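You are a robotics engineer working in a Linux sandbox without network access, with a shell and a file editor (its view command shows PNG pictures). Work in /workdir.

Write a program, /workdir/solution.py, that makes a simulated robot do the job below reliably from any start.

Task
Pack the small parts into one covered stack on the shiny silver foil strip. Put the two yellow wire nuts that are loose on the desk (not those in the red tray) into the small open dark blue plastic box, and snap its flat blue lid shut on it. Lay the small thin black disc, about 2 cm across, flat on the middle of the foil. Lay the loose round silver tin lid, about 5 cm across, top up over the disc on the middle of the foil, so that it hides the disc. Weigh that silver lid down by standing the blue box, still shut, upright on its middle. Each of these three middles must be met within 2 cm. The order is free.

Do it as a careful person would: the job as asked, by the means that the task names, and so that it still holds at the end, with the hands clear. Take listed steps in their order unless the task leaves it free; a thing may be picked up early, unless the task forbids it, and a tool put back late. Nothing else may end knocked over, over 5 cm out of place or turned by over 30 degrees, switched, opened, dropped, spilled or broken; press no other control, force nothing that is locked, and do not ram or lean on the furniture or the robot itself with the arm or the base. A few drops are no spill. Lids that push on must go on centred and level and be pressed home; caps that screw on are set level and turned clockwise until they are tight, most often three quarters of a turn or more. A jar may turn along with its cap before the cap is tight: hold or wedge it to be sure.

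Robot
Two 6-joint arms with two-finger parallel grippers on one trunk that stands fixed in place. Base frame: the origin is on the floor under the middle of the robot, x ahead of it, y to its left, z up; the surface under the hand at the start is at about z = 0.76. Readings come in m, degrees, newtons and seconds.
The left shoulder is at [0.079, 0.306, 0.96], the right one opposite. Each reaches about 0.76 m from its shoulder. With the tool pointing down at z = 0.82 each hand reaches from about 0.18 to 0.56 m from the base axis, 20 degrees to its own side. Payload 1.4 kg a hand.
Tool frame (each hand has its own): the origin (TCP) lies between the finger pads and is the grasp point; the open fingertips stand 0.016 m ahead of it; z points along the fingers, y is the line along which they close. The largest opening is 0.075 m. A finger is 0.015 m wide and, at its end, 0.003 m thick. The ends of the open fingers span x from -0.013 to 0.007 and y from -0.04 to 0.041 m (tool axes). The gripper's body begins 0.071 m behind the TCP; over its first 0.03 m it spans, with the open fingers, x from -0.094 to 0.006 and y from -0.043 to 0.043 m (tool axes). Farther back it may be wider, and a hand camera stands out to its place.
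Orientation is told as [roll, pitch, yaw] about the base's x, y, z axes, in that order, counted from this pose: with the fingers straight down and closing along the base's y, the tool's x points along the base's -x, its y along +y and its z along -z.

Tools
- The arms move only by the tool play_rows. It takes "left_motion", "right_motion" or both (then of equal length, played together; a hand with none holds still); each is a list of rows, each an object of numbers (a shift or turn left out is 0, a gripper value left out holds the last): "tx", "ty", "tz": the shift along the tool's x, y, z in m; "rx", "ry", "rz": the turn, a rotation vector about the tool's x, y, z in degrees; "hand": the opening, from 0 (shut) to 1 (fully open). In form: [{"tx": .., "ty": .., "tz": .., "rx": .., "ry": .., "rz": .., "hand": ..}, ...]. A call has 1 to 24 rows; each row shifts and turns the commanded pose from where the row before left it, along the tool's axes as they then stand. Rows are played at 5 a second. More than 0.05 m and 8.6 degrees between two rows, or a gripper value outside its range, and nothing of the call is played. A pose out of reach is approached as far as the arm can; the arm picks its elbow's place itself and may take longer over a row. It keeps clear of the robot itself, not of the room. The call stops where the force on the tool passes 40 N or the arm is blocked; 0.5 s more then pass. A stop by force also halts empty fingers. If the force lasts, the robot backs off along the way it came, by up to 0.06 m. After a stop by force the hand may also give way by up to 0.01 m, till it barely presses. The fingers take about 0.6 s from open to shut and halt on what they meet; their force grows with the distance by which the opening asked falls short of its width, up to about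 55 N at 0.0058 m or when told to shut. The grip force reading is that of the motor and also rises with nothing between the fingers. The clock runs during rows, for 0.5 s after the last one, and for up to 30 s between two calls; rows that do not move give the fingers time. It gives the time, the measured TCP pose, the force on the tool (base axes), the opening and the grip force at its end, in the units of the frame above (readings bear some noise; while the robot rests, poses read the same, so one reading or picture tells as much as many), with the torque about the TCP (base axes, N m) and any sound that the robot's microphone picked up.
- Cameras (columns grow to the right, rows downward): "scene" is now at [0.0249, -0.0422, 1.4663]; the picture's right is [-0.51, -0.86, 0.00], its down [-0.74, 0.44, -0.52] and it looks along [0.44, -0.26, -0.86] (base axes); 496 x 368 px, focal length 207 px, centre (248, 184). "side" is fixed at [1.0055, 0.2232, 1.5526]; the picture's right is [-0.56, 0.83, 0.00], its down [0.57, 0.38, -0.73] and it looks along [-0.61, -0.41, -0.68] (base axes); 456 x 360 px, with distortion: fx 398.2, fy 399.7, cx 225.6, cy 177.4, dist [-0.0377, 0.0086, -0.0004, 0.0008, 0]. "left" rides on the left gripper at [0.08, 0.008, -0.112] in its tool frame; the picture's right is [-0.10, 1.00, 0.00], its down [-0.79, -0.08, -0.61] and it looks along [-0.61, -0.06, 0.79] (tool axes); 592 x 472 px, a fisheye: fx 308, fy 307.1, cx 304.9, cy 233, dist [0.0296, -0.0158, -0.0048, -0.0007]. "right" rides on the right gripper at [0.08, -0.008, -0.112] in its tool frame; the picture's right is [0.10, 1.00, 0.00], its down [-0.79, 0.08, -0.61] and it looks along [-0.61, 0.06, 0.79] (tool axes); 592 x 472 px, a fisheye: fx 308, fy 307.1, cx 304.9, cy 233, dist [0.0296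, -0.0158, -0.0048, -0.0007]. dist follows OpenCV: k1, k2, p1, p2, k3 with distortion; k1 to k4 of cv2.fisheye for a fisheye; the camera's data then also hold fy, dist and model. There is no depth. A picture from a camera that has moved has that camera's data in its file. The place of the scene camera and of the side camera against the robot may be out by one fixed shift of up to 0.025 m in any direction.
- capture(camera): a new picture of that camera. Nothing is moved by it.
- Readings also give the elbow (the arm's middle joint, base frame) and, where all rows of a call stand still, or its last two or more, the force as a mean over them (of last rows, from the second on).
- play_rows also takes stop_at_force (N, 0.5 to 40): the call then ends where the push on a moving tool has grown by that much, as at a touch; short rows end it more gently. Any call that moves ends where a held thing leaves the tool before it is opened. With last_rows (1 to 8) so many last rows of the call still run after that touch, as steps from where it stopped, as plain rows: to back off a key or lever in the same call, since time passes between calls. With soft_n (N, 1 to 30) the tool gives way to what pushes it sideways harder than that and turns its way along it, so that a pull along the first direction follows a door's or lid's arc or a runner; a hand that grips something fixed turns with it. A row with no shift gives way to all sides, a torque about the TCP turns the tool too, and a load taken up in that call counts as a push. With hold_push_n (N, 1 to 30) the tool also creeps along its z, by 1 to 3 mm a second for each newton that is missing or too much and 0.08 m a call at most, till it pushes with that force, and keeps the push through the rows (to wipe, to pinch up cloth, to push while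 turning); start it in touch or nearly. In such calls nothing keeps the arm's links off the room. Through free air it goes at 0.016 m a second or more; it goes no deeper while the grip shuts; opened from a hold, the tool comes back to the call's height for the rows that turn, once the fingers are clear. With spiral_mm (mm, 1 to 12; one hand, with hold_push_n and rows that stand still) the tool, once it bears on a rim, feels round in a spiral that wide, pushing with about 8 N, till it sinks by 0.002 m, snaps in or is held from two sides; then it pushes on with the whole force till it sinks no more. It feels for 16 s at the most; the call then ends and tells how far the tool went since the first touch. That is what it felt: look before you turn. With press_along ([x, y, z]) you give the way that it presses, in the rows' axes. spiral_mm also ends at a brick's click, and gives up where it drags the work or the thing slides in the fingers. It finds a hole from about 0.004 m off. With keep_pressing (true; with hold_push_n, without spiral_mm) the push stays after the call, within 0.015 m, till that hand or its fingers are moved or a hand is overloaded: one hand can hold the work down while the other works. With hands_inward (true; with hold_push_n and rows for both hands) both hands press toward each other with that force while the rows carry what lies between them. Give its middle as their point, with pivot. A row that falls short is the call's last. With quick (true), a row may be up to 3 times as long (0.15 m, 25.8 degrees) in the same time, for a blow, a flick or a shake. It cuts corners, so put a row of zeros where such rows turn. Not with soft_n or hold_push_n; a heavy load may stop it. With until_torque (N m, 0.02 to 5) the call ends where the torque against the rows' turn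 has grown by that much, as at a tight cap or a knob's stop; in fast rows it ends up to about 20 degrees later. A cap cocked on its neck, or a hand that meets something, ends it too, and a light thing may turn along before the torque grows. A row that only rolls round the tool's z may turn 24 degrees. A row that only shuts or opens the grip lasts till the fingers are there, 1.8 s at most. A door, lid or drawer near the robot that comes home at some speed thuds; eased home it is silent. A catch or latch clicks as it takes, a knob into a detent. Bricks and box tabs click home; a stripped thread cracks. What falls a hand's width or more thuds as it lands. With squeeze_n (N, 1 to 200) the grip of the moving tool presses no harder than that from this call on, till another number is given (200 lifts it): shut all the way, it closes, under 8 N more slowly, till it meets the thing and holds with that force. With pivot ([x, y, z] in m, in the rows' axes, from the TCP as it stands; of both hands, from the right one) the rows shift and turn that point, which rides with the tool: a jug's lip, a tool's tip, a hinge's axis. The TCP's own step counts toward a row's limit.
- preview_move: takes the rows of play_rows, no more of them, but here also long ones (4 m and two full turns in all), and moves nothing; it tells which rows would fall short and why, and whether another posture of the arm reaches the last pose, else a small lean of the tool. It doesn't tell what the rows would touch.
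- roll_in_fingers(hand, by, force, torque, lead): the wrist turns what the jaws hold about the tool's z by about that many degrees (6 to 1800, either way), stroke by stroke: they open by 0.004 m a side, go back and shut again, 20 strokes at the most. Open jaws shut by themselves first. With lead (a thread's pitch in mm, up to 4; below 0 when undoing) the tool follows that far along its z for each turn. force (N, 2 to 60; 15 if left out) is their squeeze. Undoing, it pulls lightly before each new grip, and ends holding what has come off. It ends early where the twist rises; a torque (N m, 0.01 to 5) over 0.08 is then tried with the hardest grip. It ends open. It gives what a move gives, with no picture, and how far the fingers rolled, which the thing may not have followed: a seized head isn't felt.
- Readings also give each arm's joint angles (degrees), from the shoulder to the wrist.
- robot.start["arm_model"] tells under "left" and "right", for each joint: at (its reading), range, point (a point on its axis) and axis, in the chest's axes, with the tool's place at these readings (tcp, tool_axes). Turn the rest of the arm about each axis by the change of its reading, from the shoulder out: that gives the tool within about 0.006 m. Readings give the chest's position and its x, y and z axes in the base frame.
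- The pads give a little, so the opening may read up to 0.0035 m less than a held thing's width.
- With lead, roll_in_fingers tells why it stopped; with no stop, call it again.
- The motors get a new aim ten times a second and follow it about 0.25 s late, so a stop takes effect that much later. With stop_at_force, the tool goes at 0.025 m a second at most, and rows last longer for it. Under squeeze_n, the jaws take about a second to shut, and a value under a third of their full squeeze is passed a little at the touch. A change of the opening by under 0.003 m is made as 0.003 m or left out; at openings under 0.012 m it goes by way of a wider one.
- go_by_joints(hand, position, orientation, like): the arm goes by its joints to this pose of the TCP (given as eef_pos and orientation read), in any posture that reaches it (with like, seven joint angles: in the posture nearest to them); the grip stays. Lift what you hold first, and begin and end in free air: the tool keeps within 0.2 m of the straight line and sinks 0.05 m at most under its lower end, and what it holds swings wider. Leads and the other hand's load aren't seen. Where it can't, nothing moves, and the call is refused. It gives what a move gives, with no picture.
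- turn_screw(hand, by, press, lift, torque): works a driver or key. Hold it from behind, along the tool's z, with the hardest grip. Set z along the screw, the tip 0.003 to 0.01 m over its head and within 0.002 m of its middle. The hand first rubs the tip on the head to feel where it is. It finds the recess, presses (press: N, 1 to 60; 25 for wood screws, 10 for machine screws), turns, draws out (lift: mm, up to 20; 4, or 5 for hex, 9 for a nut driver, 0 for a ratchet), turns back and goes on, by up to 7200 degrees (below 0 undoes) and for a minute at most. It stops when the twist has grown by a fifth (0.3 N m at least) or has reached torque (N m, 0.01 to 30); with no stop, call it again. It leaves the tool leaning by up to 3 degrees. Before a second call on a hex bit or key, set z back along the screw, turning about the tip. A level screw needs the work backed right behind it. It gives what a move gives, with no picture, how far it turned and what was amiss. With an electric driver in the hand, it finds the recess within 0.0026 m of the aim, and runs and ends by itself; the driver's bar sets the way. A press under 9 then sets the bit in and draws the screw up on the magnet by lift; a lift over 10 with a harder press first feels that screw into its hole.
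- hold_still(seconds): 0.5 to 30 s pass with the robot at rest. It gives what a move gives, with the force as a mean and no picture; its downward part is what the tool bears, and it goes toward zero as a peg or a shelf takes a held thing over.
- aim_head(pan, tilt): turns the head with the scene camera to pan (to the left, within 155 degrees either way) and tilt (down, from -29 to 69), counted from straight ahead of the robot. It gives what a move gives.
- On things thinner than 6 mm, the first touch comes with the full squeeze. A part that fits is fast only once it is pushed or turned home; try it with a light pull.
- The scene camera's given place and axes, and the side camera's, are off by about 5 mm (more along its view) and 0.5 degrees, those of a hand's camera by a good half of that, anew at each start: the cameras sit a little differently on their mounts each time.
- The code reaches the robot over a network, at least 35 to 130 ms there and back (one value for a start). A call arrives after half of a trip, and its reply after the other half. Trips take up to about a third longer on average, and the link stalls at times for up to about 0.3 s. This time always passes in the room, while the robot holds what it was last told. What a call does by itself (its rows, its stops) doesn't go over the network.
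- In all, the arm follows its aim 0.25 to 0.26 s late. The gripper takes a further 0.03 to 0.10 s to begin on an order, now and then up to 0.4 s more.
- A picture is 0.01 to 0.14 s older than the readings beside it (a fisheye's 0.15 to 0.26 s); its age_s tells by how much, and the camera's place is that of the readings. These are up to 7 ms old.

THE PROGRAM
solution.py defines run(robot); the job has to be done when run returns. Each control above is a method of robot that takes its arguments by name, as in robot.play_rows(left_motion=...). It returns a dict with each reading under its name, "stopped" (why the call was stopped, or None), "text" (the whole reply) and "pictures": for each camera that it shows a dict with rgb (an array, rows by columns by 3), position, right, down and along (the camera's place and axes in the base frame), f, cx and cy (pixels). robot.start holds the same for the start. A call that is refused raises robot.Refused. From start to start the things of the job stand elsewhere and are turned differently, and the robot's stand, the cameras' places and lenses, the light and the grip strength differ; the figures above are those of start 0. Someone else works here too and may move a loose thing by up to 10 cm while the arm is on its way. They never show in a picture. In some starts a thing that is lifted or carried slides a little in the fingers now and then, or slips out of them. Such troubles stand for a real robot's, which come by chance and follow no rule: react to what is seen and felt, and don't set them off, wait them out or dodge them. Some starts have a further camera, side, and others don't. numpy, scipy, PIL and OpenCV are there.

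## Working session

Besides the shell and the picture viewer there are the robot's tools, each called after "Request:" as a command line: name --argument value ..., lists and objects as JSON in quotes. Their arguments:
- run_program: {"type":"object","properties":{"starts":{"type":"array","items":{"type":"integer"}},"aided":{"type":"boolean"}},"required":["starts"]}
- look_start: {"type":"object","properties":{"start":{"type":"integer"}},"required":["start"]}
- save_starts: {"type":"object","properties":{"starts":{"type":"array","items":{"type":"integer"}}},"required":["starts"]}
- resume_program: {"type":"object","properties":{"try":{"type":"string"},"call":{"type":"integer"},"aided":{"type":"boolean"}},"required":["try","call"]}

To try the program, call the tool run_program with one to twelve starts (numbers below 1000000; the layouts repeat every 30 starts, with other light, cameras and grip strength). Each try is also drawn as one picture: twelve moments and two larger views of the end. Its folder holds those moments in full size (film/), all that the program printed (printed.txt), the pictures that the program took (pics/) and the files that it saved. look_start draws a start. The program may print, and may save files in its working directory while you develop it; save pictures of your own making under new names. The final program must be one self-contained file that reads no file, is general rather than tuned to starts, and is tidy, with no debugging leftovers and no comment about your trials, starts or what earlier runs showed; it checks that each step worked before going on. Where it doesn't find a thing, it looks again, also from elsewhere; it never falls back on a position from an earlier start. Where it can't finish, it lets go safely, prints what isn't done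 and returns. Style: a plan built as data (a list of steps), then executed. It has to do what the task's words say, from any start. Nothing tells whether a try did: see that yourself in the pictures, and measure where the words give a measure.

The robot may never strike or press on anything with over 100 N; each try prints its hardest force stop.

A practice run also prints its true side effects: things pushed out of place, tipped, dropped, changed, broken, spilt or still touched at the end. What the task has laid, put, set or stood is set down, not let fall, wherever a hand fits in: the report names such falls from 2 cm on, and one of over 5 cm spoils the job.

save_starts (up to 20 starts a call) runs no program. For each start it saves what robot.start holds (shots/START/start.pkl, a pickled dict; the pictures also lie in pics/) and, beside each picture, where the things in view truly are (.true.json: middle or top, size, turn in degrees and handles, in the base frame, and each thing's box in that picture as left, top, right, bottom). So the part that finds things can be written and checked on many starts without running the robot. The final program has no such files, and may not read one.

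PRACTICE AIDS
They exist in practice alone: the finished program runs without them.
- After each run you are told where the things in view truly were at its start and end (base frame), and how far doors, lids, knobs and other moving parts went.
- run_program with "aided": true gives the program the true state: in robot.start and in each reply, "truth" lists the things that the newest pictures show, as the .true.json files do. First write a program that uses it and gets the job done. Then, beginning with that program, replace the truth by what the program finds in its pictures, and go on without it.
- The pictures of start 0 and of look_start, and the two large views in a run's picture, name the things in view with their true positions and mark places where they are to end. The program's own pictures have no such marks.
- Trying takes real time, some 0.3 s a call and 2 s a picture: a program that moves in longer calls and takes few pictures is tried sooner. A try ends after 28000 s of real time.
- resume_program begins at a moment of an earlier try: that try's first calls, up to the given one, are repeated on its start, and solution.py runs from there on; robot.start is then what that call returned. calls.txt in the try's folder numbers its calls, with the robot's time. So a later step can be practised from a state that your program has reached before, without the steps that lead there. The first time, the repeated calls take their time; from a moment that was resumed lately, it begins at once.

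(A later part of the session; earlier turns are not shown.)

```bash
cd /workdir && cat src/50_things.py src/60_scene.py src/70_plan.py
```

```text
# ---------------------------------------------------------------- finding things

def ring(length, width, corner, z):
    """A rectangle with round corners at height z; its long side lies along x."""
    angles = (np.arange(4)[:, None] + np.linspace(0, 1, 7)).ravel() * np.pi / 2
    signs = np.repeat([(1, 1), (-1, 1), (-1, -1), (1, -1)], 7, axis=0)
    return at_height(signs * [length / 2 - corner, width / 2 - corner] + corner * heading(angles).T, z)


def circle(diameter, z):
    return ring(diameter, diameter, diameter / 2, z)


@dataclass(eq=False)
class Shape:
    """What a thing looks like and how it is held. Its origin is the middle of its underside."""
    size: tuple            # length, width and height
    rings: list            # the outline of these is sought in pictures
    colours: tuple         # the pixel masks that it shows in
    contrasts: list        # sums of red, green and blue, one of which is greater on it than around it
    round: bool = False
    slop: float = 0.0      # how far its real outline may stray from the drawn one
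    grip: float = 0.0      # how high above its underside the fingertips take it
    squeeze: float = 15.0  # newtons

    def __post_init__(self):
        self.length, self.width, self.height = self.size
        self.points = np.concatenate(self.rings)
        corner = self.width / 2 if self.round else 0.003
        self.solid = np.concatenate([ring(self.length, self.width, corner, z) for z in (0, self.height)])


BLUISH, YELLOWISH, DARKER = [(-1, 0.3, 0.7)], [(0, 1, -1)], [(-0.2, -0.2, -0.2)]
NUT_RINGS = [circle(0.011, 0.001), circle(0.0075, 0.0165), circle(0.004, 0.0185)]
BOX_RINGS = [ring(0.0606, 0.0266, 0.004, 0), ring(0.0638, 0.0298, 0.0045, 0.03), ring(0.0638, 0.0298, 0.0045, 0.0423)]
LID_RINGS = [ring(0.065, 0.031, 0.006, 0.001), ring(0.0655, 0.0315, 0.006, 0.005)]
NUT = Shape((0.011, 0.011, 0.018), NUT_RINGS, ("yellow",), YELLOWISH, round=True, grip=0.010, squeeze=10)
FALLEN_NUT = Shape((0.018, 0.011, 0.011),
                   [(part[:, [2, 1, 0]] - [0.0095, 0, 0]) @ turn([0, -6 * DEG, 0]) + [0, 0, 0.0046] for part in NUT_RINGS],
                   ("yellow",), YELLOWISH, grip=0.0015, squeeze=10)
OPEN_BOX = Shape((0.064, 0.030, 0.042), BOX_RINGS, ("blue", "plain"), BLUISH, grip=0.022)
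SHUT_BOX = Shape((0.066, 0.032, 0.048), BOX_RINGS + [part + [0, 0, 0.042] for part in LID_RINGS], ("blue", "plain"),
                 BLUISH + DARKER, grip=0.024, squeeze=20)
BOX_LID = Shape((0.066, 0.032, 0.006), LID_RINGS, ("blue", "plain"), BLUISH, squeeze=20)
DISC = Shape((0.022, 0.022, 0.006), [circle(0.022, z) for z in (0, 0.006)], ("dark",),
             [(-1.1, 0, 0.8)] + DARKER, round=True, grip=0.001)
TIN_LID = Shape((0.051, 0.051, 0.010), [circle(0.0482, 0.010)], ("light",), [(0, 0, 1)] + DARKER,
                round=True, grip=0.001, squeeze=20)
FOIL = Shape((0.152, 0.044, 0.025), [ring(0.147, 0.038, 0.002, 0.007)], ("plain",), [(-0.8, 0.2, 1)], slop=0.003)


def standing(x, y, yaw=0.0, z=DESK):
    return frame(turn([0, 0, yaw]), [x, y, z])


def yaw_of(pose):
    return np.arctan2(pose[1, 0], pose[0, 0])


def outline(shape, pose, eye, count=72):
    """Points of the shape, in its own frame, spread evenly along its outline as seen from eye."""
    rays = apply(pose, shape.points) - eye
    flat = rays[:, :2] / np.maximum(-rays[:, 2:], 1e-3)
    hull = cv2.convexHull(flat.astype(np.float32), returnPoints=False)[:, 0]
    hull = np.r_[hull, hull[0]]
    run = np.r_[0, np.cumsum(np.linalg.norm(np.diff(flat[hull], axis=0), axis=1))]
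    steps = np.linspace(0, run[-1], count, endpoint=False)
    return np.stack([np.interp(steps, run, column) for column in shape.points[hull].T], 1)


@dataclass(eq=False)
class Sighting:
    shape: Shape
    pose: np.ndarray
    score: float           # from 0 to 1: how well the picture bears it out


def find_edges(view, shape, pose, reach):
    """The outline's points, their outward directions in the picture, the pixels of the edges
    found within `reach` pixels of them, and how clear these edges are."""
    points = outline(shape, pose, view.pose[:3, 3])
    pixels = view.project(apply(pose, points))
    along = np.roll(pixels, -1, 0) - np.roll(pixels, 1, 0)
    outward = along[:, ::-1] * [1, -1] / np.linalg.norm(along, axis=1, keepdims=True)
    outward *= np.sign((outward * (pixels - pixels.mean(0))).sum())
    offsets = np.arange(-reach - 1, reach + 1.1, 0.5)
    lines = sample(view.colour, pixels[:, None] + offsets[:, None] * outward[:, None]) / COLOUR_STEPS
    fall = ((lines[:, :-4] - lines[:, 4:]) @ np.transpose(shape.contrasts)).max(2)
    best = (fall * np.exp(-0.5 * (offsets[2:-2] / reach) ** 2))[:, 1:-1].argmax(1) + 1
    before, peak, after = (fall[np.arange(len(fall)), best + i] for i in (-1, 0, 1))
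    offset = offsets[best + 2] + np.clip(0.25 * (after - before) / np.maximum(2 * peak - before - after, 1e-6), -0.5, 0.5)
    clear = np.clip(peak / (0.15 * lines.mean((1, 2)) + 1), 0, 1)
    return points, outward, pixels + offset[:, None] * outward, clear


def fit(view, free, shape, start, spread=None, axes=np.eye(3)):
    """Move the shape from `start` until its outline lies on the picture's edges, where the mask
    `free` lets them show. `spread` says how far it may shift along and turn about `axes`; by
    default it slides on its support."""
    if spread is None:
        spread = [0.02, 0.02, 0, 0, 0, 0 if shape.round else 0.5]
    spread = np.asarray(spread)
    scale = view.focal[0] / np.linalg.norm(start[:3, 3] - view.pose[:3, 3])
    tolerance = 0.6 + scale * shape.slop

    def posed(change):
        change = change * spread
        return frame(turn(axes @ change[3:]) @ start[:3, :3], start[:3, 3] + axes @ change[:3])

    change = np.zeros(6)
    for reach in (max(4, round(0.005 * scale)), 4, 3, 2.5, 2.5):
        points, outward, edges, clear = find_edges(view, shape, posed(change), reach + round(tolerance))
        shown = marked(free, view.project(apply(posed(change), points)))
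        misses = [((view.project(apply(posed(change + step), points)) - edges) * outward).sum(1)
                  for step in np.r_[np.zeros((1, 6)), 1e-4 * np.eye(6)]]
        miss, slopes = misses[0], (np.array(misses[1:]) - misses[0]).T / 1e-4
        weights = shown * clear ** 2 / (max(tolerance, reach - 2.5) ** 2 + miss ** 2)
        change -= np.linalg.solve(slopes.T * weights @ slopes + np.eye(6), slopes.T @ (weights * miss) + change)
    pose = posed(change)
    pixels = view.project(apply(pose, points))
    inside = np.concatenate([pixels.mean(0) + part * (pixels - pixels.mean(0)) for part in (0.25, 0.5, 0.75)])
    inside = inside[marked(free, inside)]
    if shown.mean() < 0.5 or not len(inside):
        return Sighting(shape, pose, 0.0)
    edged = (clear * np.exp(-0.5 * (miss / (tolerance + 0.6)) ** 2))[shown].mean()
    filled = np.mean([marked(view.masks[name], inside).mean() for name in shape.colours])
    return Sighting(shape, pose, edged * filled)


def patch_moments(polygon):
    """The middle and the covariance of a polygon's area."""
    m = cv2.moments((polygon[:, :2] * 1000).astype(np.float32))
    area = max(m["m00"], 1e-9)
    return (np.array([m["m10"], m["m01"]]) / area / 1000,
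            np.array([[m["mu20"], m["mu11"]], [m["mu11"], m["mu02"]]]) / area / 1e6)


def candidates(view, shape, z):
    """Poses at which the shape would cover a patch of its colour."""
    eye, level = view.pose[:3, 3], z + shape.height / 2

    def drawn(pose):
        points = apply(pose, outline(shape, pose, eye, 32))
        return patch_moments(eye + (points - eye) * (level - eye[2]) / (points[:, 2:] - eye[2]))

    for name in shape.colours:
        mask = cv2.morphologyEx(view.showing(name), cv2.MORPH_OPEN, disk(1))
        mask = cv2.morphologyEx(cv2.morphologyEx(mask, cv2.MORPH_CLOSE, disk(2)), cv2.MORPH_OPEN, disk(2))
        for contour in cv2.findContours(mask, cv2.RETR_LIST, cv2.CHAIN_APPROX_NONE)[0]:
            middle, cover = patch_moments(view.on_plane(contour[:, 0], level))
            if len(contour) < 12 or view.slant(middle) > 1.6:
                continue
            if not 0.2 < np.trace(cover) / np.trace(drawn(standing(*middle, 0, z))[1]) < 3:
                continue
            options = []
            for yaw in [0] if shape.round else np.arange(0, 360 if shape is FALLEN_NUT else 180, 10) * DEG:
                centre, spread = drawn(standing(*middle, yaw, z))
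                options.append((np.linalg.norm(spread - cover) / np.linalg.norm(spread), yaw, 2 * middle - centre))
            mismatch, yaw, place = min(options, key=lambda option: option[0])
            if mismatch < 0.65:
                yield standing(*place, yaw, z)


def apart(pose, other):
    return np.linalg.norm(pose[:2, 3] - other[:2, 3])


# ---------------------------------------------------------------- the scene

CONVINCING = 0.55                              # the score from which a sighting is believed
RELIEF_STEP = 2                                # map cells to one cell of the height map
CLUTTER_LEVELS = [0.14, 0.11, 0.09, 0.07, 0.055, 0.045, 0.035, 0.025, 0.018, 0.012, 0.007, 0.003]


@dataclass(eq=False)
class Thing:
    name: str
    shapes: tuple                  # the ways in which it may lie
    shape: Shape = None
    pose: np.ndarray = None        # where it was last seen or left
    known: bool = False            # it has not been missed there since
    seen_in: View = None
    cover: "Thing" = None          # what it is inside of, or part of
    searches: int = 0              # how often it has been sought in vain

    @property
    def place(self):
        return self.pose[:2, 3]

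    @property
    def top(self):
        return self.pose[2, 3] + (0.001 if self.shape is FOIL else self.shape.height)

    def solid(self):
        return apply(self.pose, self.shape.solid)

    def spans(self, pose):
        """Whether that pose's origin lies over or under this thing."""
        local = np.abs((np.linalg.inv(self.pose) @ pose)[:2, 3])
        return (local < [self.shape.length / 2, self.shape.width / 2]).all()


@dataclass(eq=False)
class Hold:
    """A thing between the fingers."""
    arm: Arm
    thing: Thing
    pose: np.ndarray               # in the tool's frame
    span: float                    # its width along the closing line
    placings: int = 0              # how often it has been tried to place it from this grip

    def solid(self):
        return apply(self.pose, self.thing.shape.solid)

    def level_lean(self):
        """The lean of the hand at which the thing is level."""
        return np.arctan2(-self.pose[0, 2], -self.pose[2, 2])


def relief_cells(points):
    cells = np.round((points[..., :2] - MAP_ORIGIN) / (RELIEF_STEP * CELL)).astype(int)
    return np.clip(cells, 0, np.array(MAP_SHAPE) // RELIEF_STEP - 1)


class Relief:
    """The heights of everything on the desk, to keep the hand clear of; `soft` things may be brushed."""

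    def __init__(self, clutter, things, soft=()):
        heights = clutter.copy()
        for thing in things:
            footprint = np.zeros_like(heights)
            corners = cv2.convexHull(relief_cells(thing.solid())[:, ::-1].astype(np.int32))
            cv2.fillConvexPoly(footprint, corners, thing.solid()[:, 2].max() - DESK)
            heights = np.maximum(heights, footprint)
        self.heights, self.grown = heights, {}
        self.soft = Relief(np.zeros_like(clutter), soft) if soft else None

    def depth(self, points, margin):
        """How deep these points reach into the relief, with all in it grown sideways by the margin."""
        if margin not in self.grown:
            self.grown[margin] = cv2.dilate(self.heights, disk(round(margin / (RELIEF_STEP * CELL))))
        return (DESK + self.grown[margin][tuple(relief_cells(points).T)] - points[:, 2]).max()

    def crowding(self, points):
        """A cost for standing close to things."""
        near, loose, wide = (max(self.depth(points, margin), 0) / 0.003 for margin in (0.002, 0.006, 0.014))
        brushing = self.soft is not None and self.soft.depth(points, 0.002) > 0.003
        return 10 * near + 4 * min(loose, 1) + min(wide, 1) + brushing


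class Scene:
    """What is known of the things on the desk."""

    def __init__(self, things):
        self.things, self.hold, self.clutter = things, None, None

    def exposed(self, *but):
        held = self.hold and self.hold.thing
        return [thing for thing in self.things if thing.known and not thing.cover and thing not in (held, *but)]

    def missing(self):
        return [thing for thing in self.things if not thing.known and not thing.cover]

    def pile(self, thing):
        """The thing and those that lie under or on it."""
        return [other for other in self.exposed() if other.spans(thing.pose) or thing.spans(other.pose)]

    def relief(self, *but):
        return Relief(self.clutter, self.exposed(*but), [thing for thing in but if thing.shape is FOIL])

    def free_pixels(self, view, thing, top):
        """Where a thing with its top at this height is hidden neither by the robot nor by taller things."""
        hidden = np.zeros_like(view.hidden)
        for other in self.exposed(thing):
            if other.top > top:
                view.paint(hidden, other.solid())
        if self.hold and self.hold.arm is view.arm and self.hold.thing is not thing:
            view.paint(hidden, apply(view.tool(), self.hold.solid()))
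        return 1 - (view.hidden | cv2.dilate(hidden, disk(3)))

    def in_sight(self, view, thing):
        """The share of the thing's outline that this view should show well."""
        if view.slant(thing.place) > 1.5:
            return 0.0
        pixels = view.project(apply(thing.pose, outline(thing.shape, thing.pose, view.pose[:3, 3])))
        return marked(self.free_pixels(view, thing, thing.top), pixels).mean()

    def refit(self, view, thing, shape, pose, spread=None):
        top = Thing(thing.name, (), shape, pose).top
        return fit(view, self.free_pixels(view, thing, top), shape, pose, spread)

    def support(self, thing, shape, pose):
        """The height at which a thing of this shape would come to rest there."""
        under = [other.top for other in self.exposed(thing)
                 if other.spans(pose) and other.shape.length > shape.width / 2]
        return DESK if shape is FOIL else max([DESK] + under)

    def plausible(self, view, thing, sighting):
        """A thing of the job rests on another one or has bare wood around it."""
        shape, pose = sighting.shape, sighting.pose
        support = self.support(thing, shape, pose)
        if abs(support - pose[2, 3]) > 0.004:
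            return False
        if thing.pose is not None and self.clutter[tuple(relief_cells(pose[:3, 3]))] > 0.01:
            return False
        around = view.project(apply(pose, ring(shape.length + 0.02, shape.width + 0.02, 0.01, 0)))
        return support > DESK or marked(view.masks["wood"], around).mean() > 0.3

    def best_sighting(self, thing, views, shapes, guesses=()):
        """The place where these views agree best that the thing lies."""
        levels = [DESK]
        if thing.pose is not None:
            levels += [other.top for other in self.exposed(thing)
                       if other.top > DESK + 0.004 and apart(other.pose, thing.pose) < 0.1]
        options = []
        for shape, view in itertools.product(shapes, views):
            for pose in itertools.chain(guesses, *(candidates(view, shape, level) for level in levels)):
                sighting = self.refit(view, thing, shape, pose)
                if sighting.score > 0.4 and self.plausible(view, thing, sighting):
                    options.append(sighting)
        tried, best = [], Sighting(None, None, 0.0)
        for option in sorted(options, key=lambda option: -option.score):
            if not any(option.shape is other.shape and np.abs(difference(option.pose, other.pose)[:3]).max() < 0.004
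                       for other in tried):
                tried.append(option)
                best = max(best, self.poll(thing, option, views), key=lambda sighting: sighting.score)
        return best

    def places_on_foil(self, thing):
        """On the foil no colour sets the disc or the tin lid apart, so they are tried all over it."""
        grid = np.mgrid[-0.07:0.071:0.01, -0.02:0.021:0.01].reshape(2, -1).T
        return [foil.pose @ standing(x, y, 0, foil.top - DESK) for foil in self.exposed() for x, y in grid
                if foil.shape is FOIL and thing.shape in (DISC, TIN_LID) and apart(foil.pose, thing.pose) < 0.1]

    def search(self, thing, views):
        sighting = self.best_sighting(thing, views, thing.shapes, self.places_on_foil(thing))
        if sighting.score > CONVINCING:
            thing.shape, thing.pose, thing.known, thing.searches = sighting.shape, sighting.pose, True, 0
        return thing.known

    def poll(self, thing, option, views):
        """The sighting, judged and refined by all the views that should show it."""
        trial = Thing(thing.name, (), option.shape, option.pose)
        votes = [self.refit(view, thing, option.shape, option.pose) for view in views
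                 if self.in_sight(view, trial) > 0.7]
        agreeing = [vote for vote in votes if apart(vote.pose, option.pose) < 0.003 + 2 * option.shape.slop]
        if len(agreeing) < min(2, len(views)):
            return Sighting(option.shape, option.pose, 0.0)
        shift = np.median([difference(vote.pose, option.pose) for vote in agreeing], axis=0)
        pose = frame(turn(shift[3:]) @ option.pose[:3, :3], option.pose[:3, 3] + shift[:3])
        return Sighting(option.shape, pose, sum(vote.score for vote in agreeing) / len(votes))

    def map_clutter(self, views):
        """Carve the height of all else on the desk: a place is free where the ground shows through it."""
        size = tuple(side // RELIEF_STEP for side in MAP_SHAPE)
        ballots = []
        for view in views:
            mask = np.zeros_like(view.hidden)
            for thing in self.exposed():
                view.paint(mask, thing.solid())
            through = cv2.dilate(mask, disk(3)) | view.masks["ground"]
            ballots.append(np.float32(np.where(through, 1, -0.5) * (1 - view.hidden)))
        self.clutter = np.full(size, CLUTTER_LEVELS[0], np.float32)
        for level in CLUTTER_LEVELS[1:]:
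            points = at_height(cell_places(8), DESK + level)
            votes = sum(sample(ballot, cv2.resize(view.project(points).astype(np.float32), size[::-1]))
                        for view, ballot in zip(views, ballots))
            self.clutter[votes > 0.9] = level if level > CLUTTER_LEVELS[-1] else 0
        self.clutter = np.maximum(self.clutter, cv2.dilate(self.clutter * (self.clutter > 0.03), disk(3)))
        self.clutter[:relief_cells(np.array([PLATE_EDGE, 0]))[0] + 1] = PLATE_TOP - DESK

    def update(self, view):
        """Follow the things that a new picture shows, and notice those that have moved or are gone,
        unless a thing that is missing itself may still be hiding them."""
        for thing in sorted(self.exposed(), key=lambda thing: -thing.top):
            share = self.in_sight(view, thing)
            if share < 0.55:
                continue
            sighting = self.refit(view, thing, thing.shape, thing.pose)
            if sighting.score < 0.75:
                elsewhere = self.best_sighting(thing, [view], [thing.shape])
                if elsewhere.score > max(sighting.score + 0.1, 0.7) and apart(elsewhere.pose, thing.pose) < 0.13:
                    sighting = elsewhere
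            if sighting.score > CONVINCING:
                thing.pose, thing.seen_in = sighting.pose, view
            elif sighting.score < 0.3 and share > 0.8 and view.slant(thing.place) < 1:
                thing.known = any(lost.pose is not None and lost.spans(thing.pose) for lost in self.missing())

    def update_hold(self, view):
        """Measure how the box or its lid sits between the fingers, where it may have slid down and tilted."""
        hold, tool, shape = self.hold, view.tool(), self.hold.thing.shape
        if shape not in (BOX_LID, OPEN_BOX, SHUT_BOX):
            return
        free = 1 - view.hidden * (shape is BOX_LID)       # the box stands out in front of the fingers
        steady, slid = (fit(view, free, shape, tool @ hold.pose, spread, tool[:3, :3])
                        for spread in ([0.005, 0.0005, 0, 0, 0, 0.01], [0.002, 0.0005, 0.006, 0, 0.1, 0.01]))
        sighting = slid if slid.score > steady.score + 0.1 else steady
        if sighting.score > CONVINCING:
            hold.pose = np.linalg.inv(tool) @ sighting.pose


# ---------------------------------------------------------------- choosing hand poses

LEANS = np.radians([0, 12, -12, 24, -24, 36])
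YAWS = np.radians(np.arange(-180, 181, 15))
HOVER = DESK + 0.06                            # empty fingers travel no lower than this
CLEARANCE = 0.012


@dataclass(eq=False)
class Stance:
    """A pose for taking or leaving a thing, the opening for it, and what it costs."""
    aim: np.ndarray
    opening: float
    cost: float = 0.0
    entry: np.ndarray = None       # an aim to pass on the way down, where that is not straight


def arm_cost(arm, aim):
    """How awkward it is for the arm to come down to this aim; infinite if it cannot."""
    roll = abs(aim[3] - arm.bearing(aim))
    ease = min(arm.ease(aim), arm.ease(raised(aim, 0.05))) if roll < 120 * DEG else -1
    if ease < 4 * DEG:
        return np.inf
    return 2 * max(0, 1 - ease / (15 * DEG)) + abs(aim[4]) / (15 * DEG) + roll / (180 * DEG) + arm.reluctance(aim)


def ranked(arm, stances, relief):
    """The stances that will do, the best first, once the arm's ease and the hand's room are counted in."""
    for stance in stances:
        stance.cost += arm_cost(arm, stance.aim)
        if stance.cost < np.inf:
            stance.cost += relief.crowding(apply(tool_pose(stance.aim), hand_points(stance.opening)))
    return sorted((stance for stance in stances if stance.cost < 40), key=lambda stance: stance.cost)


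def grasps(thing):
    """The ways of taking a thing, grouped by how it then lies in the hand: (span, stances)."""
    shape, yaw = thing.shape, yaw_of(thing.pose)
    half_turns = np.arange(-2, 3) * np.pi
    ways = [(shape.width, YAWS if shape.round else yaw + half_turns, 0.0)]
    if not shape.round and shape is not FALLEN_NUT:
        ways.append((shape.length, yaw + np.pi / 2 + half_turns, 1.0))
    for (span, yaws, cost), lean in itertools.product(ways, LEANS):
        z = thing.pose[2, 3] + shape.grip + 0.006 * abs(np.sin(lean))
        yield span, [Stance(np.r_[thing.place, z, yaw, lean], min(span + 0.02, MAX_OPENING), cost) for yaw in yaws]


def releases(hold, target, yaws):
    """The stances that leave the held thing level with the middle of its underside at target."""
    stances = []
    for yaw in yaws:
        aim = np.r_[0, 0, 0, yaw, hold.level_lean()]
        aim[:3] = target - (tool_pose(aim) @ hold.pose)[:3, 3]
        stances.append(Stance(aim, min(hold.span + 0.008, MAX_OPENING)))
    return stances


def lowest_way(arm, goal, floor):
    """Aims that lead to above the goal, keeping as low as `floor` lets them. They swerve where
    that pays, and lean the hand where the arm could not follow otherwise."""
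    change = goal - arm.aim
    count = int(max(np.linalg.norm(change[:2]) / 0.018, np.linalg.norm(change[3:]) / (5 * DEG))) + 2
    parts, steps = np.linspace(0, 1, count)[:, None], np.arange(count)
    aside = heading(np.arctan2(change[1], change[0]) + np.pi / 2) * min(np.linalg.norm(change[:2]), 0.2)
    slopes = 0.012 * np.maximum(np.abs(steps - steps[:, None]) - 1, 0)
    end = np.r_[goal[:2], max(floor(goal), goal[2]), goal[3:]]
    for lean in LEANS:
        ways = []
        for swerve in (0, 0.25, -0.25, 0.5, -0.5):
            aims = arm.aim + parts * change + [0, 0, 0, 0, lean]
            aims[:, :2] += swerve * np.sin(np.pi * parts) * aside
            floors = np.array([floor(aim) for aim in aims])
            floors[[0, -1]] = np.maximum(floors[[0, -1]], [arm.aim[2] - 0.012, goal[2]])
            aims[:, 2] = (floors - slopes).max(1)
            ways.append((aims[:, 2].mean() + 0.012 * abs(swerve), [*aims, end]))
        for _, aims in sorted(ways, key=lambda way: way[0]):
            if all(arm.ease(aim) > 0 for aim in aims):
                return aims
    arm.shunned.append(goal)
    raise Setback(f"the {arm.side} arm has no way there")
```

```bash
cd /workdir && cat src/80_work.py src/85_place.py
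```

```text
# ---------------------------------------------------------------- looking and handling

# The right hand's aims for a look over the desk, with the angles in degrees; the left hand mirrors
# them. The first three share one orientation, which the calibration starts from.
SURVEY = [(0.27, -0.12, 0.90, 0, 0), (0.34, -0.15, 0.95, 0, 0), (0.28, -0.20, 0.95, 0, 0),
          (0.235, -0.04, 0.93, 0, 0), (0.37, 0.02, 0.92, 35, 12), (0.31, -0.02, 0.89, 90, 0),
          (0.33, -0.12, 0.89, -50, 0), (0.46, -0.10, 0.92, 10, 28), (0.29, -0.18, 0.88, 0, -20),
          (0.33, -0.30, 0.90, 80, 0), (0.30, -0.36, 0.93, -20, 0)]
PARKED = (0.27, -0.40, 0.96, 0, 0)


def mirrored(arm, entry):
    return np.array(entry) * [1, -arm.sign, 1, -arm.sign * DEG, DEG]


class Worker:
    """Moves one arm at a time through the scene; the other one waits at its side."""

    def __init__(self, robot, things):
        self.robot, self.scene = robot, Scene(things)
        self.arms = [Arm(robot, side) for side in ("right", "left")]
        self.calibration = Calibration(self.arms)
        self.views = {}                # each arm's latest
        self.busy = None

    # -- moving

    def floor(self, arm):
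        """A function that tells how low the fingertips may pass at an aim. A load is carried low,
        unless something stands in an unknown place."""
        relief, hold = self.scene.relief(), self.scene.hold
        points = np.concatenate([hand_points(arm.width)] + ([hold.solid()] if hold else []))
        least = DESK if hold and not self.scene.missing() else HOVER

        def floor(aim):
            placed = apply(tool_pose(aim), points)
            return aim[2] + max(relief.depth(placed, 0.014) + CLEARANCE, least - placed[:, 2].min())
        return floor

    def travel(self, arm, goal):
        """Rise, go across, and stop as low over the goal as is safe."""
        self.engage(arm)
        way = lowest_way(arm, goal, self.floor(arm))
        if way[0][2] > arm.aim[2] + 0.002:
            arm.move(raised(arm.aim, 0.002), way[0], pace=0.012)
        arm.move(*way[1:], pace=0.025)

    def engage(self, arm):
        if self.busy not in (None, arm):
            self.travel(self.busy, mirrored(self.busy, PARKED))
        self.busy = arm

    def open_to(self, arm, opening):
        if abs(arm.width - opening) > 0.003:
            arm.grip(opening)

    # -- looking

    def picture(self, arm):
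        arm.rest()
        self.views[arm] = View(arm, self.robot.capture(camera=arm.side)["pictures"][arm.side])
        return self.views[arm]

    def look(self, arm):
        view = self.picture(arm)
        self.calibration.add(view)
        if self.scene.hold:
            self.scene.update_hold(view)
        self.scene.update(view)
        return view

    def begin(self):
        """Calibrate both arms on the desk's grain, and find the things and the clutter."""
        for arm in self.arms:
            arm.move(mirrored(arm, PARKED))
        for arm in self.arms:
            views = []
            for entry in SURVEY:
                arm.move(mirrored(arm, entry))
                views.append(self.picture(arm))
            arm.move(mirrored(arm, PARKED))
            self.calibration.begin_arm(views)
        self.calibration.join_arms()
        self.calibration.anchor_to_plate()
        for arm in self.arms:
            arm.aim = arm.present_aim()
        self.take_stock(self.calibration.views)

    def take_stock(self, views):
        for thing in self.scene.things:
            if not thing.known:
                self.scene.search(thing, views)
        self.scene.map_clutter(views)
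        for view in views:
            view.forget_colours()

    def survey_again(self):
        if self.scene.hold:
            self.put_away()
        views = []
        for arm in self.arms:
            self.open_to(arm, MAX_OPENING)
            for entry in SURVEY:
                self.travel(arm, mirrored(arm, entry))
                views.append(self.look(arm))
        self.take_stock(views)

    def vantage(self, arm, thing, near, tried=(), steep=0.0):
        """The stance, like `near` but unlike those tried, from which the thing shows best.
        `steep` is the worth of having the camera straight above it."""
        floor, options = self.floor(arm), []
        for swing, ahead, lean in itertools.product(np.radians([0, 30, -30, 60, -60, 90, -90]),
                                                    (0, 0.03, 0.055, 0.08, 0.11), {near[4], 0.0, 24 * DEG}):
            aim = np.r_[thing.place + ahead * heading(near[3] + swing), DESK, near[3] + swing, lean]
            aim[2] = floor(aim)
            eye = (tool_pose(aim) @ arm.mount)[:2, 3]
            cost = (abs(swing) / (30 * DEG) + abs(lean - near[4]) / (12 * DEG) + ahead / 0.1 + (aim[2] - DESK) / 0.05
                    + steep * np.linalg.norm(eye - thing.place) / 0.03 + arm.reluctance(aim)
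                    + sum(4 * max(0, 1 - abs(aim[3] - other[3]) / (55 * DEG)) for other in tried))
            options.append(Stance(aim, arm.width, cost))
        best = Stance(None, arm.width, np.inf)
        for option in sorted(options, key=lambda option: option.cost):
            if option.cost < best.cost and arm.ease(option.aim) > 2 * DEG:
                share = self.scene.in_sight(self.views[arm].foreseen(option.aim), thing)
                option.cost += 15 * max(0, 0.95 - share) + 3 * (arm.ease(raised(option.aim, 0.05)) < 0)
                best = min(best, option, key=lambda stance: stance.cost)
        return best

    def look_at(self, arm, thing, near, steep=0.0):
        """Get a close picture of the thing, trying other sides if need be."""
        tried = []
        while thing.known and len(tried) < 3:
            aim = self.vantage(arm, thing, near, tried, steep).aim
            if aim is None:
                break
            tried.append(aim)
            self.travel(arm, aim)
            view = self.look(arm)
            if thing.seen_in is view:
                return view
        thing.known = False
        raise Setback(f"the {thing.name} is not where it was")

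    def arm_for(self, place):
        """The arm to look at this place with: the one that is loaded, or else the nearer one."""
        if self.scene.hold:
            return self.busy
        return min(self.arms, key=lambda arm: np.linalg.norm(place - arm.points[0, :2]) - 0.06 * (arm is self.busy))

    def search_around(self, thing):
        """Look for the thing from several sides of where it was last."""
        arm, views = self.arm_for(thing.place), []
        if not self.scene.hold:
            self.open_to(arm, MAX_OPENING)
        middle = np.r_[max(thing.place[0], 0.22), thing.place[1]]
        for swing, ahead in ((0, 0.03), (55, 0.02), (-55, 0.02), (0, 0.09), (0, -0.04)):
            yaw = arm.bearing(middle) / 2 + swing * DEG
            aims = (np.r_[middle + ahead * heading(yaw) - back * heading(arm.bearing(middle)), DESK + 0.11, yaw, lean]
                    for back, lean in itertools.product((0, 0.05, 0.1), np.radians([0, 15, 30])))
            aim = next((aim for aim in aims if arm.ease(aim) > 4 * DEG), None)
            if aim is not None:
                self.travel(arm, aim)
                views.append(self.look(arm))
            if len(views) > 2 and self.scene.search(thing, views):
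                break
        return thing.known

    def locate(self, thing):
        thing.searches += 1
        if thing.pose is None or not self.search_around(thing):
            self.survey_again()

    # -- handling

    def plan(self, thing, placing):
        """The arm and the grasp that serve best for both taking and placing, or None."""
        here, there = self.scene.relief(*self.scene.pile(thing)), self.scene.relief(thing, *placing.touches())
        options = []
        for arm in self.arms:
            for span, stances in grasps(thing):
                for grasp in ranked(arm, stances, here)[:1]:
                    hold = Hold(arm, thing, np.linalg.inv(tool_pose(grasp.aim)) @ thing.pose, span)
                    for release in ranked(arm, placing.stances(hold), there)[:1]:
                        options.append((grasp.cost + release.cost - 0.3 * (arm is self.busy), hold, grasp, release))
        for _, hold, grasp, release in sorted(options, key=lambda option: option[0]):
            self.engage(hold.arm)
            self.open_to(hold.arm, grasp.opening)
            if hold.arm.may_reach(grasp.aim) and hold.arm.may_reach(release.aim):
                return hold, grasp
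        return None

    def lower(self, arm, aim, pace=0.012, early=0.005):
        """Come down gently to the aim; a hand that stays higher than `early` has met something."""
        steps = [raised(aim, height) for height in (0.008, 0.003) if aim[2] + height < arm.aim[2]]
        arm.move(*steps, aim, pace=pace)
        for _ in range(3):
            if -0.006 < arm.miss()[2] < -0.0013 or np.linalg.norm(arm.miss()[:2]) > 0.002:
                arm.move(aim, aim)
        if arm.miss()[2] < -early:
            arm.shunned.append(aim)
            raise Setback("the hand has met something on its way down")

    def withdraw(self, arm):
        rise = self.floor(arm)(arm.aim) - arm.aim[2]
        if rise > 0.005:
            arm.move(raised(arm.aim, 0.003), raised(arm.aim, rise), pace=0.012)

    def pick(self, hold, grasp):
        arm, thing = hold.arm, hold.thing
        planned = thing.pose
        self.look_at(arm, thing, grasp.aim)
        if apart(thing.pose, planned) > 0.005:
            raise Setback(f"the {thing.name} has moved")
        aim = np.r_[thing.place, grasp.aim[2:]]
        aim[3] += wrap(yaw_of(thing.pose) - yaw_of(planned), np.pi)
        arm.shunned.append(aim)        # should the thing come to lie here again, another grasp is better
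        self.travel(arm, aim)
        self.lower(arm, aim)
        arm.grip(0, squeeze_n=thing.shape.squeeze)
        if abs(arm.width - hold.span) > 0.006:
            arm.grip(grasp.opening)
            thing.known = False
            raise Setback(f"the fingers missed the {thing.name}")
        askew = wrap(yaw_of(thing.pose) - arm.present_aim()[3], np.pi / 2)     # the fingers have turned it square
        hold.pose = np.linalg.inv(arm.tool()) @ thing.pose @ standing(0, 0, -askew, 0)
        hold.pose[1, 3] = 0
        self.scene.hold = hold

    def best_release(self, placing):
        hold = self.scene.hold
        for release in ranked(hold.arm, placing.stances(hold), self.scene.relief(*placing.touches()))[:8]:
            if hold.arm.may_reach(release.aim):
                return release
        raise Setback(f"the {hold.thing.name} cannot be brought to its place")

    def let_go(self, opening):
        hold, arm = self.scene.hold, self.scene.hold.arm
        self.check_grip()
        pose = arm.tool() @ hold.pose
        arm.grip(opening)
        self.scene.hold = None
        thing = hold.thing
        thing.pose = standing(*pose[:2, 3], yaw_of(pose), self.scene.support(thing, thing.shape, pose))

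    def set_down(self, release):
        arm = self.scene.hold.arm
        self.lower(arm, raised(release.aim, -0.001), pace=0.005, early=0.012)     # a load that has slid lands early
        self.let_go(release.opening)
        self.withdraw(arm)

    def check_grip(self):
        hold = self.scene.hold
        if hold.arm.width < hold.span - 0.007:
            raise Setback(f"the {hold.thing.name} has slipped out")

    def carry(self, thing, placing):
        """Take the thing, unless it is in the hand already, and place it; False if no arm can do both."""
        if not self.scene.hold:
            choice = self.plan(thing, placing)
            if not choice:
                return False
            self.pick(*choice)
        self.scene.hold.placings += 1
        placing.place(self, self.scene.hold)
        return True

    def free_spot(self, thing, near):
        """The bare place on the desk nearest to `near` with room for this thing and the hand."""
        relief = self.scene.relief(thing)
        room = ring(*[thing.shape.length + 0.03] * 2, thing.shape.length / 2 + 0.015, DESK)
        room = np.concatenate([room * [part, part, 1] for part in (0.2, 0.6, 1)])
        for spot in sorted(self.calibration.proven_desk(), key=lambda spot: np.linalg.norm(spot - near)):
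            if relief.depth(room + [*spot, 0], 0.014) < 0.001:
                return spot
        raise Setback(f"there is no free place for the {thing.name}")

    def put_away(self):
        """Set down what the hand holds on a free place nearby."""
        hold = self.scene.hold
        OnDesk(self.free_spot(hold.thing, hold.arm.aim[:2])).place(self, hold)

    def recover(self):
        """Take note of a lost load, and bring the hand back into free air."""
        arm, hold = self.busy, self.scene.hold
        if hold and (arm.width < hold.span - 0.007 or "left the tool" in str(arm.reply["stopped"])):
            hold.thing.pose = standing(*(arm.tool() @ hold.pose)[:2, 3])
            hold.thing.known, self.scene.hold = False, None
        if arm and arm.astray:
            arm.shunned.append(arm.aim)
            arm.regain_command()
        if arm:
            self.withdraw(arm)

    def put_straight_down(self):
        """Lower what the hand holds onto whatever lies below it."""
        hold, aim = self.scene.hold, self.scene.hold.arm.aim
        gap = -self.scene.relief().depth(apply(tool_pose(aim), hold.solid()), 0.002)
        self.set_down(Stance(raised(aim, -gap), hold.span + 0.008))

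    def stand_down(self, unload):
        """Let go of any load in this way, and take the hands clear."""
        if self.scene.hold:
            unload(self)
        self.engage(None)


# ---------------------------------------------------------------- ways of placing

class OnDesk:
    """Set a thing down on a bare spot."""

    def __init__(self, spot):
        self.spot = spot

    def touches(self):
        return []

    def stances(self, hold):
        return releases(hold, np.r_[self.spot, DESK], YAWS)

    def place(self, worker, hold):
        release = worker.best_release(self)
        worker.travel(hold.arm, release.aim)
        worker.set_down(release)


class OnTop:
    """Set a thing down on the middle of another one."""
    TOLERANCE = 0.01
    LIMIT = 0.017                             # only beyond this is a pile taken apart again

    def __init__(self, scene, base):
        self.scene, self.base = scene, base

    def touches(self):
        return self.scene.pile(self.base)

    def level(self):
        return self.base.top

    def target(self):
        return np.r_[self.base.place, self.level()]

    def stances(self, hold):
        return releases(hold, self.target(), YAWS)

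    def approach(self, worker, hold):
        """Take a fresh look at the base, and bring the load over it."""
        worker.look_at(hold.arm, self.base, worker.best_release(self).aim)
        release = worker.best_release(self)
        worker.travel(hold.arm, release.aim if release.entry is None else release.entry)
        worker.check_grip()
        return release

    def place(self, worker, hold):
        release = self.approach(worker, hold)
        worker.set_down(release)
        worker.look_at(hold.arm, hold.thing, release.aim)

    def locate(self, worker, thing):
        worker.locate(thing)

    def done(self, thing):
        if thing not in self.scene.exposed() or not self.base.known:
            return False
        covered = any(other.top > thing.top for other in self.scene.pile(thing))
        return (apart(thing.pose, self.base.pose) < (self.LIMIT if covered else self.TOLERANCE)
                and abs(thing.pose[2, 3] - self.level()) < 0.004)


class Over(OnTop):
    """Set a hollow lid down so that it hides another thing, on the middle of what that lies on."""
    PLAY = 0.004                              # how far off the hidden thing's middle it may be aimed

    def level(self):
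        return self.base.pose[2, 3]

    def ground(self):
        return min(self.scene.pile(self.base), key=lambda thing: thing.top)

    def target(self):
        offset = self.ground().place - self.base.place
        return super().target() + np.r_[offset, 0] * self.PLAY / max(np.linalg.norm(offset), self.PLAY)

    def done(self, thing):
        return super().done(thing) and apart(thing.pose, self.ground().pose) < self.LIMIT


class SnapOn(OnTop):
    """Press a lid onto its box until it snaps."""

    def stances(self, hold):
        askew = yaw_of(tool_pose([0, 0, 0, 0, hold.level_lean()]) @ hold.pose)
        yaws = wrap(yaw_of(self.base.pose) - askew, np.pi) + np.array([-np.pi, 0, np.pi])
        return releases(hold, self.target(), yaws)

    def place(self, worker, hold):
        arm, box = hold.arm, self.base
        release = self.approach(worker, hold)
        self.seat(arm, release.aim)
        if not self.press(arm):
            raise Setback(f"the {hold.thing.name} did not snap shut")
        box.shape, box.shapes, hold.thing.cover = SHUT_BOX, (SHUT_BOX,), box
        worker.let_go(release.opening)
        worker.withdraw(arm)
        worker.look_at(arm, box, release.aim)

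    def seat(self, arm, aim):
        """Lay the lid on the rim, again and again until it lies true."""
        for _ in range(6):
            arm.move(raised(aim, 0.005), raised(aim, 0.004), pace=0.012)
            arm.move(raised(aim, 0.001), aim)
            if np.linalg.norm(arm.miss()[:2]) < 0.0008:
                break
            aim = raised(aim, max(0, -arm.miss()[2] - 0.002))      # a lid that has slid meets the rim early

    def press(self, arm):
        snapped = False
        for force in (8, 16, 24):
            arm.push_down(force)
            snapped = "snap" in str(arm.reply.get("heard"))
            if snapped:
                break
        arm.push_down(1)
        return snapped

    def done(self, thing):
        return thing.cover is self.base


class Inside(OnTop):
    """Lower a nut into the open box, as deep as the fingers go, and leave it at a free end."""
    ROOM = np.array([[0.056, 0.025],          # of the box's opening, less a margin that is wider
                     [0.056, 0.020]])         # where the fingers' wedge stands across it and could jam
    FLOOR = 0.004
    OPENING = 0.0122
    FALL = 0.016                              # the fingers go no deeper than leaves the nut this far to drop

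    def contents(self):
        return [thing for thing in self.scene.things if thing.cover is self.base]

    def stances(self, hold):
        box, stances = self.base, []
        taken = np.mean([thing.pose[0, 3] for thing in self.contents()] or [0])
        for quarter, lean in itertools.product(range(-4, 5), LEANS):
            tool, room = tool_pose([0, 0, 0, quarter * np.pi / 2, lean]), self.ROOM[quarter % 2]
            load = apply(tool, hold.solid())
            points = np.r_[apply(tool, finger_points(self.OPENING, 0.001)), load]
            enough = box.shape.height - self.FLOOR + load[:, 2].min() - self.FALL
            for depth in np.arange(enough, 0.003, -0.001):
                sunk = points[points[:, 2] < depth, :2]
                low, high = -room / 2 - sunk.min(0), room / 2 - sunk.max(0)
                if (low <= high).all():
                    along = max(np.clip([-0.016, 0.016], low[0], high[0]), key=lambda x: abs(x - taken))
                    places = np.array([[along, (low[1] + high[1]) / 2, box.shape.height - depth],
                                       [along, 0, box.shape.height]])
                    aim, entry = (np.r_[place, yaw_of(box.pose) + quarter * np.pi / 2, lean]
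                                  for place in apply(box.pose, places))
                    cost = (enough - depth + max(0, 0.016 - abs(along - taken))) / 0.002
                    stances.append(Stance(aim, self.OPENING, cost, entry))
                    break
        return stances

    def place(self, worker, hold):
        arm, nut = hold.arm, hold.thing
        release = self.approach(worker, hold)
        worker.lower(arm, raised(release.entry, -0.001))
        worker.lower(arm, release.aim)
        worker.let_go(release.opening)
        nut.known = False
        arm.grip(0)                           # shut fingers cannot catch on the walls
        if arm.width > 0.004:
            arm.grip(release.opening)
        worker.withdraw(arm)
        if not self.find_inside(worker, arm, nut, release.aim):
            raise Setback(f"the {nut.name} does not show in the box")

    def find_inside(self, worker, arm, nut, near):
        """Look down into the box and count the nuts: one to each yellow patch, two to a large one."""
        box, cell = self.base, 0.0005
        view = worker.look_at(arm, box, near, steep=3.0)
        places = at_height(np.mgrid[-0.03:0.03:cell, -0.013:0.013:cell].transpose(1, 2, 0), 0.012)
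        yellow = sample(view.masks["warm"], view.project(apply(box.pose, places)), cv2.INTER_NEAREST)
        areas = cv2.connectedComponentsWithStats(yellow)[2][1:, cv2.CC_STAT_AREA] * cell ** 2
        if (areas > 25e-6).sum() + (areas > 220e-6).sum() > len(self.contents()):
            nut.known, nut.cover = True, box
            nut.pose = standing(*places[yellow > 0, :2].mean(0), 0, self.FLOOR)
        return nut.known

    def locate(self, worker, nut):
        """A nut that went missing near the box may have dropped into it."""
        box = self.base
        if nut.pose is not None and box.known and apart(nut.pose, box.pose) < 0.05:
            arm = worker.arm_for(box.place)
            yaw = arm.bearing(box.place) + wrap(yaw_of(box.pose) - arm.bearing(box.place), np.pi)
            if self.find_inside(worker, arm, nut, np.r_[box.pose[:3, 3], yaw, 0]):
                return
        worker.locate(nut)

    def done(self, thing):
        return thing.cover is self.base
```

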